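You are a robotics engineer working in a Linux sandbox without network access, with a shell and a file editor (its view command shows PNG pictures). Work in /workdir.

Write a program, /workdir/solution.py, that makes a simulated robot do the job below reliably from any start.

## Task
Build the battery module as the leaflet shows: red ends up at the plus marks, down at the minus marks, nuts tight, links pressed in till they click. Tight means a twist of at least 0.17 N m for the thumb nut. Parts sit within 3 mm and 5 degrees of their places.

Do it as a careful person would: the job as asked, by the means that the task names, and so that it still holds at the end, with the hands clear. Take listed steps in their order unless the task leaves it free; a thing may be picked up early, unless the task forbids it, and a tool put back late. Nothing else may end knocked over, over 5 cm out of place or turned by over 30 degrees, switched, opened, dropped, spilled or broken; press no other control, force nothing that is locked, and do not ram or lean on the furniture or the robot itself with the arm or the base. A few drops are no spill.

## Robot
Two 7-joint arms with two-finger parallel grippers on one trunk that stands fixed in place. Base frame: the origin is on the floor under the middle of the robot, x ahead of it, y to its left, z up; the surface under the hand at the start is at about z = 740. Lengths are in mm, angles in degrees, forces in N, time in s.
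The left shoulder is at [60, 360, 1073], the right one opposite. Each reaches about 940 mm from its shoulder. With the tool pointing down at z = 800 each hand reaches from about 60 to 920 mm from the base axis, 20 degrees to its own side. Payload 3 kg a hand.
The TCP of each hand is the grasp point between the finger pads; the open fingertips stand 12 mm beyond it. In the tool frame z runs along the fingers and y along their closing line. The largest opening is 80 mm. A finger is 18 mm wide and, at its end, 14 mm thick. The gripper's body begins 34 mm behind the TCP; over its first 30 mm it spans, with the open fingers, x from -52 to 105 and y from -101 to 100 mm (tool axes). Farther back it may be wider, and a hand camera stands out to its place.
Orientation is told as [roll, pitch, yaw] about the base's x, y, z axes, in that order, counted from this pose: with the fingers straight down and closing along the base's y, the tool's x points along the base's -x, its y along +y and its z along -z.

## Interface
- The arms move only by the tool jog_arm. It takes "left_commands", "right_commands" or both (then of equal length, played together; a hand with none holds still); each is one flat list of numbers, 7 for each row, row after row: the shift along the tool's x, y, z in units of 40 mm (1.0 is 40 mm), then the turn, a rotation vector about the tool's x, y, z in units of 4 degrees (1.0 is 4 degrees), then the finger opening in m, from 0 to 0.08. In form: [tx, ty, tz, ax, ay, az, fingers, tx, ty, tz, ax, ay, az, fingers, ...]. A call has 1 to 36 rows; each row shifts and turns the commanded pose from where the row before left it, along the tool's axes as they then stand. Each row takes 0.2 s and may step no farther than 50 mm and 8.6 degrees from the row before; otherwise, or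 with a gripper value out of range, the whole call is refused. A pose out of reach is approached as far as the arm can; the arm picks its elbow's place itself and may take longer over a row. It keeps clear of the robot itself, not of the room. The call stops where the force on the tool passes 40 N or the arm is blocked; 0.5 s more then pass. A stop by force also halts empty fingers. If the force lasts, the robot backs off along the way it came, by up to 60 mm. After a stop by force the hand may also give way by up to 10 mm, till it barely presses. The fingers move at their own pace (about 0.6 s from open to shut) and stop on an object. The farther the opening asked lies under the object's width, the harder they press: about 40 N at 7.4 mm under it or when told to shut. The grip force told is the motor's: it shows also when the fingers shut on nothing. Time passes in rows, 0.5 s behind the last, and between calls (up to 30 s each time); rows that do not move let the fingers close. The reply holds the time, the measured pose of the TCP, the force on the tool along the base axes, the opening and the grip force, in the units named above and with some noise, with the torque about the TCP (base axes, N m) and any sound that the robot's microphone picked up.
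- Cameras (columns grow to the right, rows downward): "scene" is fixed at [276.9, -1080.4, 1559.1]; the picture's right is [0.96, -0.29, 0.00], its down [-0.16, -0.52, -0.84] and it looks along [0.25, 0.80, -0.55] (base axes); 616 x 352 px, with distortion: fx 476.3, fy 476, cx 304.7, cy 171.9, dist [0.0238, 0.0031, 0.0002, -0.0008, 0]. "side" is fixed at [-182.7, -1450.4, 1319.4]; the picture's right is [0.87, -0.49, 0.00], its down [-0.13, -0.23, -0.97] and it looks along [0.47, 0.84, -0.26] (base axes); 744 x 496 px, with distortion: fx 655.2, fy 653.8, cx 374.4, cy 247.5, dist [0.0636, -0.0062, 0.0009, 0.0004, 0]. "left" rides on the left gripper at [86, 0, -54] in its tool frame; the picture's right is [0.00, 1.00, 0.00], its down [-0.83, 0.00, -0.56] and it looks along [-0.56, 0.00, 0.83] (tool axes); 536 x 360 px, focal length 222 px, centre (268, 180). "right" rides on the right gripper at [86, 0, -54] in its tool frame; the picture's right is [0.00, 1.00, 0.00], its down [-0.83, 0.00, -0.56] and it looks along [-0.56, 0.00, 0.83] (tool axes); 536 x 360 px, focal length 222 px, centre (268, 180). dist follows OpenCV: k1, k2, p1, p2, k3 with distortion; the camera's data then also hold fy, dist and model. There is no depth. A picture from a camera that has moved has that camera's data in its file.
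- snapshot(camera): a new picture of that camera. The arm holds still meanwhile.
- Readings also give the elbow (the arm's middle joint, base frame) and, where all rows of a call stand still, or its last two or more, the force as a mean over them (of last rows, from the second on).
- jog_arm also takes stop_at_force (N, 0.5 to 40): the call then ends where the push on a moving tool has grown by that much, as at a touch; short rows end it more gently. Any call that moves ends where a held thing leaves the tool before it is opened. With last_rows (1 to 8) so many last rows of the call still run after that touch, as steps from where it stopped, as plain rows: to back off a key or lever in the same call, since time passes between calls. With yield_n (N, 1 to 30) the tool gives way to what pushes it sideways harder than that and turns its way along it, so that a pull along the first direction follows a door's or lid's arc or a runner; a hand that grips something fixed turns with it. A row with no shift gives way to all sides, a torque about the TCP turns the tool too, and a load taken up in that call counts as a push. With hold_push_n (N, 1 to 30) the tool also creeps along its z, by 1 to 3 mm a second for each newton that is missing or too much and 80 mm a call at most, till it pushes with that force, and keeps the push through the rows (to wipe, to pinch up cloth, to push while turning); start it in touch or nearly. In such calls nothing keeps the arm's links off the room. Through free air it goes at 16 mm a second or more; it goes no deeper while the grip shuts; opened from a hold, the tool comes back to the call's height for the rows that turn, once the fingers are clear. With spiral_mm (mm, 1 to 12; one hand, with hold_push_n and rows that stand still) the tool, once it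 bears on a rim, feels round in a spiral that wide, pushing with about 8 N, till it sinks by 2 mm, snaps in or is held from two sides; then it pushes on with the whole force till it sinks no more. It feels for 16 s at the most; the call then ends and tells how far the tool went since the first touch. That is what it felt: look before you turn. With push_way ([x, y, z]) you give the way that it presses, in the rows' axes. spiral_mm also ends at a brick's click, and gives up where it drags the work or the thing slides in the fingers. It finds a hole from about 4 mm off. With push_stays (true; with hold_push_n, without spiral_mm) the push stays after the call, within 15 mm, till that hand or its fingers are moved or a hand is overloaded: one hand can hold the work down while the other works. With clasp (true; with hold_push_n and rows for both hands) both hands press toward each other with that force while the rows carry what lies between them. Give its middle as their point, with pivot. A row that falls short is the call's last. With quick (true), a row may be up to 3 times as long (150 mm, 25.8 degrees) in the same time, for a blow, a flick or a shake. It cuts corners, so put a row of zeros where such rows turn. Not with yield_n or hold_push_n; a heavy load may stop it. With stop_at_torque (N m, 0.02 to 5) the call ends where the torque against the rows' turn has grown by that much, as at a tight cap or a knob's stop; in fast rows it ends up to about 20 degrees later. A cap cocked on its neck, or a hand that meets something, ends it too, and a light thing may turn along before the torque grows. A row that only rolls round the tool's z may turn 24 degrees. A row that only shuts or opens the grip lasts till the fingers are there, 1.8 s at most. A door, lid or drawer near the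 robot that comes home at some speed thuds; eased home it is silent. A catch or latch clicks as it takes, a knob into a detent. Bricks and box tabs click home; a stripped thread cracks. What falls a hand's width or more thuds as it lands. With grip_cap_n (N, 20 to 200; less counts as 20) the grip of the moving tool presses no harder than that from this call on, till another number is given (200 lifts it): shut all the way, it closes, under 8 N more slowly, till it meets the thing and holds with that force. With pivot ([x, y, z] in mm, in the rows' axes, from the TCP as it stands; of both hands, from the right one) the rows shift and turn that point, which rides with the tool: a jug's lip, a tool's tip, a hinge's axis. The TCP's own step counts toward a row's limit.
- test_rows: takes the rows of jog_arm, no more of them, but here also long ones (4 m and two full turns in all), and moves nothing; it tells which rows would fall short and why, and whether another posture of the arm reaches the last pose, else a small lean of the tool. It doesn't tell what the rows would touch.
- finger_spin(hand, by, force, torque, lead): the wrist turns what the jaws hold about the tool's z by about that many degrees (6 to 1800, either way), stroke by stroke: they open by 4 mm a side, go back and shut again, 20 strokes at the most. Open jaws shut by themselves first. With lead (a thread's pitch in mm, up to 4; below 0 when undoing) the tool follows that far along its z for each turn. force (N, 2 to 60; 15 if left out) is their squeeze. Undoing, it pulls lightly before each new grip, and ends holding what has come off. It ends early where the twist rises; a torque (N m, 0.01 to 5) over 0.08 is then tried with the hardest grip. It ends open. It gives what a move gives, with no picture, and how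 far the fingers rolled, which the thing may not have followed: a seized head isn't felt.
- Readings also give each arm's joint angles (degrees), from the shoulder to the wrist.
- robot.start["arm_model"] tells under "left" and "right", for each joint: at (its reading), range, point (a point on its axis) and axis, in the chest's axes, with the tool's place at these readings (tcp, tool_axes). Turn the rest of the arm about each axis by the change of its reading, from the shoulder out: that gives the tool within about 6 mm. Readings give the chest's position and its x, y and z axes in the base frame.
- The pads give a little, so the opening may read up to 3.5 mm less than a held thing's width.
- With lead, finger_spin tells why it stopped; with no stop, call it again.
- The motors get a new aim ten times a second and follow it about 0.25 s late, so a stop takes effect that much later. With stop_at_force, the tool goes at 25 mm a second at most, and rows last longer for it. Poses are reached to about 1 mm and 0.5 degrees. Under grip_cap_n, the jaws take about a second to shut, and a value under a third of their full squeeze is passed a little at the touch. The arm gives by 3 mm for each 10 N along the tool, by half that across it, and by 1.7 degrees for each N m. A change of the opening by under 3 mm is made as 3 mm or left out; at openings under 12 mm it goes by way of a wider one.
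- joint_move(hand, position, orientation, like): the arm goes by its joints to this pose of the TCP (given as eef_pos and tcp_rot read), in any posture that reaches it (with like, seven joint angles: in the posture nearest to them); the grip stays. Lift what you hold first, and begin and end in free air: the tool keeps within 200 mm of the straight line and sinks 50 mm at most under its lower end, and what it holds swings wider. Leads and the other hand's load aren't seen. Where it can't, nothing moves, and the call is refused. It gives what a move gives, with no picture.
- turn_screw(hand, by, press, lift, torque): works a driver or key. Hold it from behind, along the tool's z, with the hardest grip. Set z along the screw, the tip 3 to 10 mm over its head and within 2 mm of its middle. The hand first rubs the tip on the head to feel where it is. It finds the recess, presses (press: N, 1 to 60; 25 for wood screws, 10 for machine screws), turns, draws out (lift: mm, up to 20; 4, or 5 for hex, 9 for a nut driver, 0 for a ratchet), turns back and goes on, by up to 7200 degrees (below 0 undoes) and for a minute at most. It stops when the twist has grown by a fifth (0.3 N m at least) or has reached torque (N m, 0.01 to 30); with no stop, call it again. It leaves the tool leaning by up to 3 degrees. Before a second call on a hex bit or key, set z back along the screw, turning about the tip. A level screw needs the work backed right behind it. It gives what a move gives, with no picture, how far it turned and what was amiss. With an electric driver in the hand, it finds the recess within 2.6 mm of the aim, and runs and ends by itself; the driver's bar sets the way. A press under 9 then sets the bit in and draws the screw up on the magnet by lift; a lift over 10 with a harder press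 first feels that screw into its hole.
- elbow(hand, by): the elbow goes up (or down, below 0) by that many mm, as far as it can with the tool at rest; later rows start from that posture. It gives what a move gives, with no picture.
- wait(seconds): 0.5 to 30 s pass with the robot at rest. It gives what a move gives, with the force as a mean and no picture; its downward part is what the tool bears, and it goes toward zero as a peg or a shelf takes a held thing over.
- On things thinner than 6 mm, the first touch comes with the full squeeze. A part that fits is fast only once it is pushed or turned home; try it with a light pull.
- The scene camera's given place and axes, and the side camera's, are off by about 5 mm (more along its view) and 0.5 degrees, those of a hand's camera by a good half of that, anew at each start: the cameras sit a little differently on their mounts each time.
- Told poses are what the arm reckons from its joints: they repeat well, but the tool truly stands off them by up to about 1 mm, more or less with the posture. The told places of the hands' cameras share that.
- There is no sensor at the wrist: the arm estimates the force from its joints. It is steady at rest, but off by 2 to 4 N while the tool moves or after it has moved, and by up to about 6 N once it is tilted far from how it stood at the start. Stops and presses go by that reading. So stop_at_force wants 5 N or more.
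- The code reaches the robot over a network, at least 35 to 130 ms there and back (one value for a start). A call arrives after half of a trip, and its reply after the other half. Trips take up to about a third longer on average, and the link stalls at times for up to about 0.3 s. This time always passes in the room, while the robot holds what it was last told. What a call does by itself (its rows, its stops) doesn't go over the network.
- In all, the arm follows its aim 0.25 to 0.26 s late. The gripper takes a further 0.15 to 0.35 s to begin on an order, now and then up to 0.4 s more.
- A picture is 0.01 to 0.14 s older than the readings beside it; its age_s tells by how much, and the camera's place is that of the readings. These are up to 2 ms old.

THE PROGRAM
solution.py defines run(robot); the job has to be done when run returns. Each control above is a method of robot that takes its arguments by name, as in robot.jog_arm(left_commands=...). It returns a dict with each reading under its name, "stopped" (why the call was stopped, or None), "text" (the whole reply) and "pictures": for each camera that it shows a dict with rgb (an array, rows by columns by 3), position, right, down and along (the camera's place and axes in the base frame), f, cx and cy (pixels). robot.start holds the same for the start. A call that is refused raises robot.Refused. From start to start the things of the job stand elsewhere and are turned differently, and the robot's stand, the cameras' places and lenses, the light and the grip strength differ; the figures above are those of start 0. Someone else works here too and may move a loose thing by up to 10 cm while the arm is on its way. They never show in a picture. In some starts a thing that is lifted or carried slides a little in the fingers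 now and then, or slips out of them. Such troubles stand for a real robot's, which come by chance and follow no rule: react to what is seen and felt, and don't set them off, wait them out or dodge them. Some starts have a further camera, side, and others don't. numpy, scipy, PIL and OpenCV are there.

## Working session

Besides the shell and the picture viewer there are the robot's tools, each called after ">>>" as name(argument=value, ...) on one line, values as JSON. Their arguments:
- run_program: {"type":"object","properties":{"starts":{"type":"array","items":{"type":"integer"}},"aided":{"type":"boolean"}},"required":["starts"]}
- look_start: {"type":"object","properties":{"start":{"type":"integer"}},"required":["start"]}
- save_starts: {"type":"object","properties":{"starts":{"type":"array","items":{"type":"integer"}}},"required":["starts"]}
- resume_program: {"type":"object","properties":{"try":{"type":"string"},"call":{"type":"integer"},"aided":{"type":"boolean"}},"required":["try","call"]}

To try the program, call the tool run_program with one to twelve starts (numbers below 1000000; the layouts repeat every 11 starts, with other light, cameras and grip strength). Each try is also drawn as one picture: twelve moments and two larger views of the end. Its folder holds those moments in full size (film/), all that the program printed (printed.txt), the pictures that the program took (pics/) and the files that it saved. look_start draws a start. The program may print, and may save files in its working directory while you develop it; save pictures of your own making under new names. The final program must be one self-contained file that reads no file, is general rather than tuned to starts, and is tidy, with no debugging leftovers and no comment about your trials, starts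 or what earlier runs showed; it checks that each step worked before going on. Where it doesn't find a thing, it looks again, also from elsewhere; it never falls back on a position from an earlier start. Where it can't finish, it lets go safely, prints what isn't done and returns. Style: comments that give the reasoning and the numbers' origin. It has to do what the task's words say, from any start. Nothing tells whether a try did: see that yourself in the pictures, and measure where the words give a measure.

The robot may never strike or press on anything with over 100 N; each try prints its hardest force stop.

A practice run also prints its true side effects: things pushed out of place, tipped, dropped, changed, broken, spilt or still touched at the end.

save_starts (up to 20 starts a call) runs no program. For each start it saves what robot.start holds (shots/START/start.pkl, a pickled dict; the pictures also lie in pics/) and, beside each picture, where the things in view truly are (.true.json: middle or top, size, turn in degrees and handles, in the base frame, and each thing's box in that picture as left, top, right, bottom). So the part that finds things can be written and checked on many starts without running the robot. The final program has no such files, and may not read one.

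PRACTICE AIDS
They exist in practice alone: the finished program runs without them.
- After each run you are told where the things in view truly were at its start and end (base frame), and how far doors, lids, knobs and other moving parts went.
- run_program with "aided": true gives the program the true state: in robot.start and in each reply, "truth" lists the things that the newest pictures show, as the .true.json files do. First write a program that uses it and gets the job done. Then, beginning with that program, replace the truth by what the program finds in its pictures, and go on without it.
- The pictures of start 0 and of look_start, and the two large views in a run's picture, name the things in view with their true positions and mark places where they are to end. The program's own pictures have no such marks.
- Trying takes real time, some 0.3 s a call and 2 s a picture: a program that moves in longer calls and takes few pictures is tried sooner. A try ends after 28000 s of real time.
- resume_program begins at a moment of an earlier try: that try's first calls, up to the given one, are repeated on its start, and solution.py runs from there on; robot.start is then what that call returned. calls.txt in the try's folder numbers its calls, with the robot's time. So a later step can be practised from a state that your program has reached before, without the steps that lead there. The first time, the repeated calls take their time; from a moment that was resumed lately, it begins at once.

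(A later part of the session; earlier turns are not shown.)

```bash
cd /workdir; for s in 17 19; do grep -B12 -A8 "passed its limit" runs/018_start$s/log.txt | grep -v cand | cut -c1-250; echo; done; grep -h -B1 "not seen down" runs/018*/log.txt | cut -c1-200; grep -l "hardest press" runs/018*/log.txt
```

```text
  67.8   found thumb nut [ 588.2 -376.   748.3] tilt 0.7 yaw 46.6
  67.8   found thumb nut [ 446.2 -261.2  748.2] tilt 0.4 yaw -25.7
  67.8 MARK call 33
 101.1     go l [ 399.7  429.4 1049.5] [-0. -0. -0.] miss [-0.3 -0.6 -0.5 -0.3 -0.1 -0.1] w 80.0 F [1. 1. 1.] j [21, 63, -29]   
 102.0     TEXT joint_move 
 102.0   move right top frame pick [ 755.2 -238.3  766.8] lean 0 yaw 0 open 80 -> table [ 766.4 -417.9  766.8] lean 0 yaw 0
 105.8     go r [ 756.5 -239.   820.2] [0. 0. 0.] miss [ 1.3 -0.8  0.2  0.   0.   0.1] w 80.0 F [1. 1. 1.] j [-22, 48, 22]   
 106.9     go r [ 755.6 -238.   811.9] [0. 0. 0.] miss [0.4 0.2 0.1 0.  0.  0.1] w 80.0 F [0. 1. 0.] j [-22, 48, 22]   
 106.9   close#11 top frame q 0.94 [ 755.1 -192.3  747.5] tilt 0.1 yaw 93.5 moved [-0.1 -0.   0.2]
 108.9     go r [ 755.6 -238.   812. ] [ 0. -0.  0.] miss [ 0.5  0.3  0.   0.  -0.1  0.1] w 80.0 F [0. 1. 0.] j [-22, 48, 22]   
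 111.0     go r [ 755.1 -238.6  774.5] [ 0.  0. -0.] miss [-0.  -0.3 -0.5 -0.   0.  -0.4] w 80.0 F [1. 1. 0.] j [-23, 45, 23] {'stop_at_force': 10}  
 113.0     go r [ 755.5 -238.6  767.5] [ 0.  0. -0.] miss [ 0.4 -0.3  3.5  0.   0.1 -0.4] w 80.0 F [-0.  1.  1.] j [-23, 45, 23] {'stop_at_force': 6} stopped in row 6 (right hand): the force on the tool changed by as muc 
 114.1     TEXT jog_arm right joints allow a turn about the tool's z of: [130.0, -250.0] | stops so far: 1, the hardest at 40 N | stopped in row 3 (right hand): the force on the tool passed its limit at 40 N (the readings are from after the stop); th
 114.1     go r [ 755.8 -249.8  767.4] [ 0.  0. -0.] miss [-11.  168.4   0.1  -0.   -0.   -0.1] w 80.0 F [-0.  3.  2.] j [-23, 45, 22] {'hold_push_n': 8, 'push_way': [-0.001745328365898309, -0.0, 0.9999984769132877]} stopped in row 3 (right hand): th
 115.2     go r [ 755.7 -248.9  813.2] [ 0.  0. -0.] miss [-0.1  0.9  0.8 -0.  -0.1  0.1] w 80.0 F [0. 2. 2.] j [-22, 48, 21]   
 115.2 MARK call 44
 118.9     go r [ 399.8 -429.9 1049.2] [ 0. -0.  0.] miss [-0.2  0.1 -0.8  0.2 -0.1  0. ] w 80.0 F [ 1.  1. -0.] j [11, 60, -21]   
 119.7     TEXT joint_move stops so far: 1, the hardest at 40 N
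 119.7   move left cell pick [799.8  96.9 804.1] lean 15 yaw -165 open 37 -> SEAT [669.3 -34.9 818. ] lean 15 yaw -120
 124.8     go l [799.4  97.1 849. ] [   0.   15. -165.] miss [-0.5  0.2 -0.1 -0.1 -0.1 -0.1] w 36.8 F [-1.  1.  1.] j [-51, 51, -119]   
 124.8   close#12 cell q 0.76 [800.4  96.6 775. ] tilt 0.0 yaw 92.0 moved [ 0.6 -0.2 -0.1]
 125.9     go l [799.9  96.1 849.1] [   0.   15. -165.] miss [-0.5 -0.6  0.1 -0.1 -0.1 -0. ] w 36.8 F [0. 1. 1.] j [-51, 51, -119]   

 905.9     go l [545.3   7.9 764.8] [ 1. 57. 60.] miss [0. 0. 0. 0. 0. 0.] w 48.1 F [ 3.  2. -1.] j [60, 62, 36]   
 906.9     go l [544.6   8.1 784.5] [ 1. 57. 61.] miss [-0.7  0.2 -0.3  0.1 -0.   0. ] w 48.1 F [ 1.  0. -2.] j [60, 62, 37]   
 907.9     go l [544.2   8.3 809.1] [ 1. 57. 61.] miss [-0.8  0.3 -0.5 -0.   0.   0. ] w 48.1 F [ 1.  2. -0.] j [60, 63, 38]   
 907.9 MARK call 355
 911.4     go l [ 398.2  430.3 1048.4] [-0. -0.  0.] miss [-1.8  0.3 -1.6 -0.3 -0.1  0.1] w 48.1 F [-0. -1. -0.] j [-5, 60, -8]   
 912.2     TEXT joint_move 
 912.2   move right link pick [540.    0.  761.3] lean 0 yaw -30 open 29.2 -> SEAT [769.6 -51.  846. ] lean 0 yaw 90
 915.8     go r [539.1   0.4 806.5] [ -0.   0. -30.] miss [-0.9  0.4  0.2 -0.1  0.   0.1] w 28.3 F [ 1. -0.  0.] j [1, 32, 66]   
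 915.8   close#50 link q 0.83 [542.3   0.3 751.5] tilt 0.0 yaw -30.6 moved [ 2.3  0.3 -0. ]
 916.9     go r [542.5  -0.1 806.8] [ -0.   0. -30.] miss [ 0.3 -0.4  0.5 -0.1  0.1  0.2] w 28.3 F [ 1. -2.  0.] j [1, 32, 66]   
 918.5     go r [542.    0.4 780.6] [ -0.   0. -30.] miss [-0.2  0.1 -0.7 -0.1  0.1  0.2] w 28.3 F [ 0. -1.  2.] j [1, 30, 66] {'stop_at_force': 10}  
 919.9     go r [542.3   0.7 761.5] [  0.  -0. -31.] miss [ 0.1  0.4  0.2 -0.1 -0.1 -0.3] w 28.3 F [ 0. -2.  1.] j [1, 28, 67] {'stop_at_force': 10}  
 921.0     go r [542.3   0.7 761.5] [ -0.  -0. -31.] miss [ 0.   0.2  0.1 -0.1  0.  -0.2] w 14.2 F [-0. -2.  1.] j [1, 28, 67]  stopped in row 1 (right hand): the force on the tool passed its limit  
 926.5     go r [770.1 -51.2 866.3] [-0. -0. 90.] miss [ 0.5 -0.   0.1  0.1 -0.1 -0.1] w 14.2 F [ 0. -1.  1.] j [-14, 62, -61]   
 927.5     go r [769.5 -51.6 861.9] [-0. -0. 90.] miss [-0.1 -0.4 -0.3  0.1 -0.1  0.1] w 14.2 F [-0. -2.  2.] j [-14, 62, -61] {'stop_at_force': 10}  
 928.5     go r [769.3 -51.2 858.9] [-0. -0. 90.] miss [-0.3 -0.   0.7  0.1 -0.2  0.1] w 14.2 F [ 0. -0.  2.] j [-14, 62, -61] {'stop_at_force': 10}  
 929.6     go r [769.4 -51.1 855.6] [ 0.  0. 90.] miss [-0.2  0.1  0.4 -0.1  0.3  0.1] w 14.2 F [ 0. -1.  2.] j [-14, 62, -61] {'stop_at_force': 10}  
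 931.3     go r [769.5 -49.8 847.3] [ 0. -0. 90.] miss [0.  1.3 4.3 0.1 0.2 0.1] w 14.2 F [-1.  2.  4.] j [-14, 62, -61] {'stop_at_force': 8} stopped in row 5 (right hand): the force on the tool changed by as muc 
 931.3   fit_in link 5-6 left 1.1 [-0.08  1.35] 
 931.3 MARK call 369
 932.7     TEXT jog_arm right joints allow a turn about the tool's z of: [190.0, -160.0] | stops so far: 1, the hardest at 40 N

 893.9   check#49 link q 0.84 [720.2  -1.3 841.1] tilt 0.2 yaw 89.8 moved [0.1 0.3 4.9]
 893.9 TROUBLE the link is not seen down in its seat
--
1070.2   check#66 link q 0.83 [ 670.6 -151.1  841.6] tilt 0.5 yaw 89.7 moved [0.4 0.4 5.4]
1070.2 TROUBLE the link is not seen down in its seat
--
 940.8   check#51 link q 0.82 [769.3 -50.3 841.8] tilt 0.2 yaw 89.9 moved [-0.3  0.7  5.6]
 940.8 TROUBLE the link is not seen down in its seat
--
 783.3   check#45 link q 0.81 [669.2   1.2 841.5] tilt 0.2 yaw 90.0 moved [0.2 0.6 5.3]
 783.3 TROUBLE the link is not seen down in its seat
--
 886.4   check#56 link q 0.82 [669.3 -50.9 841.1] tilt 0.4 yaw 89.9 moved [0.2 0.5 4.9]
 886.4 TROUBLE the link is not seen down in its seat
runs/018_start17/log.txt
```

```bash
cd /workdir && ls && wc -l src/*.py solution.py
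```

```text
__pycache__
log.txt
pics
runs
shots
solution.py
src
src_017
start0
w
    87 src/a_head.py
   153 src/b_shapes.py
   514 src/c_vision.py
   194 src/d_arm.py
   224 src/e_plan.py
   464 src/f_job.py
    30 src/rec.py
   102 src/z_dev.py
  1738 solution.py
  3506 total
```

```bash
cd /workdir && cat src/a_head.py src/b_shapes.py
```

```text
"""Build the battery module of the leaflet: cells, top frame, thumb nuts, links.

The hand cameras find every thing by fitting its measured shape to the pictures.
A part that does not lie ready for its place (on its side, or too far out) is first
set down upright on free table. Over its place, one picture shows both the part in
the fingers and the holder, so that the errors of arm and camera cancel.
Lengths are in mm, angles in degrees; a pose is a 4 x 4 matrix in the base frame.
"""
import itertools
import re

import cv2
import numpy as np
from scipy.ndimage import map_coordinates
from scipy.spatial import cKDTree
from scipy.spatial.transform import Rotation

TABLE = 740.0
EX, EY, EZ = np.eye(3)
DOWN = np.diag([-1.0, 1.0, -1.0])  # the tool's axes at roll = pitch = yaw = 0


class Trouble(Exception):
    """A step went wrong in a way that a fresh look and another try may mend."""


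# ---------------------------------------------------------------- geometry

def turn(degrees):
    """Rotation matrix (or matrices) for a rotation vector given in degrees."""
    return Rotation.from_rotvec(np.radians(degrees)).as_matrix()


def rotvec(matrix):
    return np.degrees(Rotation.from_matrix(matrix).as_rotvec())


def pose(place=(0, 0, 0), axes=np.eye(3)):
    """One pose, or a stack of them."""
    place, axes = np.asarray(place, float), np.asarray(axes, float)
    out = np.zeros(np.broadcast_shapes(place.shape[:-1], axes.shape[:-2]) + (4, 4))
    out[..., :3, :3], out[..., :3, 3], out[..., 3, 3] = axes, place, 1
    return out


def carry(frame, points):
    """Points given in a frame (or in each of a stack of frames), seen from outside it."""
    return points @ np.swapaxes(frame[..., :3, :3], -1, -2) + frame[..., None, :3, 3]


def nudged(frame, change):
    """The pose shifted by change[:3] and turned about its own origin by change[3:]."""
    change = np.asarray(change, float)
    return pose(frame[..., :3, 3] + change[..., :3], turn(change[..., 3:]) @ frame[..., :3, :3])


def raised(frame, by):
    return pose(frame[..., :3, 3] + np.multiply.outer(by, EZ), frame[..., :3, :3])


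def size(vector):
    return np.linalg.norm(vector, axis=-1)


def unit(vector):
    return vector / size(vector)[..., None]


def offset(a, b):
    """The shift and the turn from pose b to pose a. In its size a degree counts as a millimetre."""
    return np.r_[a[:3, 3] - b[:3, 3], rotvec(a[:3, :3] @ b[:3, :3].T)]


def angle(a, b):
    return np.degrees(np.arctan2(size(np.cross(a, b)), np.sum(a * b, -1)))


def swing(a, b):
    """Rotation vector of the shortest turn that takes direction a to direction b."""
    axis = np.cross(a, b)
    length = size(axis)[..., None]
    return np.where(length > 1e-9, axis / np.maximum(length, 1e-9), EX) * angle(a, b)[..., None]


def tool_axes(yaw=0.0, pitch=0.0):
    return turn(np.multiply.outer(yaw, EZ)) @ turn(np.multiply.outer(pitch, EY)) @ DOWN


# ---------------------------------------------------------------- shapes
# All sizes were measured in close pictures of the hand cameras.

class Prism:
    """A convex outline in x and y, drawn out along z, in one colour class.
    With `facing` it is a flat print (a mark, a hole's mouth) seen from +z or -z only."""

    def __init__(self, outline, z, colour=None, facing=0):
        self.outline, self.z = np.array(outline, float), z
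        self.colour, self.facing = colour, facing
        self.corners = np.array([[*point, height] for height in z for point in self.outline])
        self.sides = np.roll(self.outline, -1, 0) - self.outline
        outward = np.c_[self.sides[:, 1], -self.sides[:, 0], 0 * self.sides[:, 0]]
        outward /= np.linalg.norm(outward, axis=1)[:, None]
        self.normals = np.vstack([outward, EZ, -EZ])
        self.levels = np.r_[np.sum(outward[:, :2] * self.outline, 1), z[1], -z[0]]

    def outside(self, points):
        return (points @ self.normals.T - self.levels).max(-1)

    def skin(self, spacing):
        """Points spread over the surface, each with its normal (rows of six)."""
        def spread(low, high, least=1):
            count = max(least, round((high - low) / spacing))
            return low + (np.arange(count) + 0.5) * (high - low) / count

        rows = []
        if not self.facing:
            ends = np.cumsum(np.linalg.norm(self.sides, axis=1))
            for way in spread(0, ends[-1], 6):
                i = np.searchsorted(ends, way)
                point = self.outline[i] + self.sides[i] * (1 - (ends[i] - way) / np.linalg.norm(self.sides[i]))
                rows += [[*point, z, *self.normals[i]] for z in spread(*self.z)]
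        low, high = self.outline.min(0), self.outline.max(0)
        for x, y in itertools.product(spread(low[0], high[0], 2), spread(low[1], high[1], 2)):
            if self.outside(np.array([x, y, np.mean(self.z)])) <= 0:
                rows += [[x, y, self.z[way > 0], 0, 0, way] for way in (-1, 1) if way != -self.facing]
        return np.array(rows)


def block(x, y, z, colour=None, facing=0):
    return Prism([(x[0], y[0]), (x[1], y[0]), (x[1], y[1]), (x[0], y[1])], z, colour, facing)


def rod(x, radius, z, colour=None, facing=0):
    around = np.radians(np.arange(0, 360, 15))
    return Prism(np.c_[x + radius * np.cos(around), radius * np.sin(around)], z, colour, facing)


def both(half):
    return -half, half


def at(z):
    """The z range of a flat print."""
    return z - 0.06, z + 0.06


class Shape:
    """A kind of thing: its prisms, the colour to look for first, and the ways it can rest
    on the table (axes, the height of its origin, and a malus for how rare that is)."""

    def __init__(self, name, prisms, seed=None, rests=(), spacing=8):
        self.name, self.prisms, self.seed, self.rests = name, prisms, seed, rests
        self.solids = [prism for prism in prisms if not prism.facing]
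        self.corners = np.vstack([prism.corners for prism in self.solids])
        probes, colours = [], []
        for prism in prisms:
            skin = prism.skin(spacing)
            for other in prisms:
                if other is not prism:
                    skin = skin[other.outside(skin[:, :3] + 0.03 * skin[:, 3:]) > 0]
            if prism.colour:
                probes += list(skin)
                colours += [prism.colour] * len(skin)
        self.probes, self.colours = np.array(probes), np.array(colours)
        self.anchors = self.probes[np.isin(self.colours, (seed, "mark", "warm")), :3]
        self.area = np.prod(np.sort(np.ptp(self.corners, axis=0))[1:])
        self.lever = np.linalg.norm(self.corners, axis=1).max()
        self.cloud = np.vstack([self.corners] + [prism.skin(8)[:, :3] for prism in self.solids])


class Thing:
    def __init__(self, shape, frame):
        self.shape, self.pose = shape, frame

    @property
    def place(self):
        return self.pose[:3, 3]

    def cloud(self):
        return carry(self.pose, self.shape.cloud)


UPRIGHT, ON_SIDE, ON_END, INVERTED = np.eye(3), turn(90 * EX), turn(90 * EY), turn(180 * EX)
SLOTS = 26.0 * np.arange(-2.5, 3)  # pockets and frame holes, along the holder
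STUDS = both(98.0)

# The cell's z points to its red end.
CELL = Shape("cell", [
    rod(0, 10.4, (-34.2, 22.5), "teal"), rod(0, 10.8, (22.5, 33), "red"),
    rod(0, 9.5, (-35, -34.2)), rod(0, 10.5, (33, 35)),
    rod(0, 9.05, at(35), "red", 1), rod(0, 8.45, at(-35), "pale", -1),
], "teal", [(UPRIGHT, 35, 0), (INVERTED, 40, 0), (INVERTED, 35, 0.02), (ON_SIDE, 10.5, 0.02)], spacing=10)
FRAME = Shape("top frame", [
    block(both(111), both(18), both(7.3)),
    *(block(both(111), both(18), at(7.28 * way), "pale", way) for way in both(1)),
    *(rod(x, 6.35, at(7.3), "hole", 1) for x in SLOTS),
    *(rod(x, 10.9, at(-7.3), "hole", -1) for x in SLOTS),
    *(rod(x, 4.7, at(7.3 * way), "hole", way) for x in STUDS for way in both(1)),
], "pale", [(UPRIGHT, 7.3, 0), (INVERTED, 7.3, 0.02)], spacing=13)
NUT = Shape("thumb nut", [rod(0, 12.15, (-2.8, 8.3), "dark"), rod(0, 6.6, (-8.3, -2.8), "dark")],
            "dark", [(UPRIGHT, 8.3, 0), (ON_SIDE, 12.15, 0.05), (INVERTED, 8.3, 0.05)], spacing=6)
# On its side a link lies on the edges of its plate and its handle, 3 degrees past level.
LINK = Shape("link", [
    block(both(19.7), both(6.6), (-3, 10.5), "warm"), block(both(21.7), both(8.2), (-5.7, -3), "warm"),
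    *(rod(x, 4.5, (-11.5, -5.7), "warm") for x in both(13)),
], "orange", [(turn(93 * EX), 7.6, 0), (UPRIGHT, 11.5, 0.02), (INVERTED, 10.5, 0.05)], spacing=6)
RACK = Shape("rack", [
    block(both(65), both(20), (0, 24), "pale"), *(rod(x, 12.5, at(24), None, 1) for x in (-42, 0, 42)),
], "pale", [(UPRIGHT, 0, 0)], spacing=14)
# The leaflet (421 x 301, leaning back by 30 degrees) has z along its lower edge and y up.
# The strip of table before it tells it from a larger sheet farther off.
LEAFLET = Shape("leaflet", [
    Prism([(0, 3), (4, 1), (154, 262), (150, 264)], both(210.5), "pale"),
    block((4, 190), (0, 2), both(210.5), "pale"), block((-30, -4), (-0.1, 0), both(210.5), "table"),
], "pale", [(ON_SIDE, 0, 0)], spacing=45)
PARTS = {CELL: 6, FRAME: 1, NUT: 2, LINK: 3}
PAD = [8.45, 9.3, 10.1, -8.4, 7.94, -5.1]


def holder_shape(colours=("mark",) * 6):
    """The holder, x along the row of pockets, with its marks on the +y side."""
    return Shape("holder", [
        block(both(124), both(44.5), (0, 8), "pale"), block(both(111), both(18), (8, 31), "dark"),
        *(block((x - 10, x + 10), (22, 40), at(8.3), colour, 1) for x, colour in zip(SLOTS, colours)),
        *(rod(x, 7, (31, 73.5)) for x in STUDS), *(rod(x, 3, (73.5, 107.5)) for x in STUDS),
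    ], "red", [(UPRIGHT, 0, 0)], spacing=20)


def hand_boxes(opening):
    """Fingers (tip, middle, root), palm, camera and wrist as boxes in the tool frame."""
    gap = opening / 2
    fingers = [(both(9.5), (gap, gap + 13), (-5, 12)), (both(9.5), (gap + 5, gap + 19), (-14, -5)),
               (both(10.5), (gap + 7, gap + 25), (-34, -14))]
    fingers += [(x, (-y[1], -y[0]), z) for x, y, z in fingers]
    body = [(both(27), both(101), (-50, -34)), (both(32), both(102), (-100, -50)),
            ((-53, 30), both(24), (-100, -46)), ((30, 97), both(24), (-110, -46)),
            ((97, 106), both(24), (-110, -55)), (both(38), both(98), (-155, -100)),
            (both(46), both(46), (-290, -100))]
    return np.array(fingers + body, float)
```

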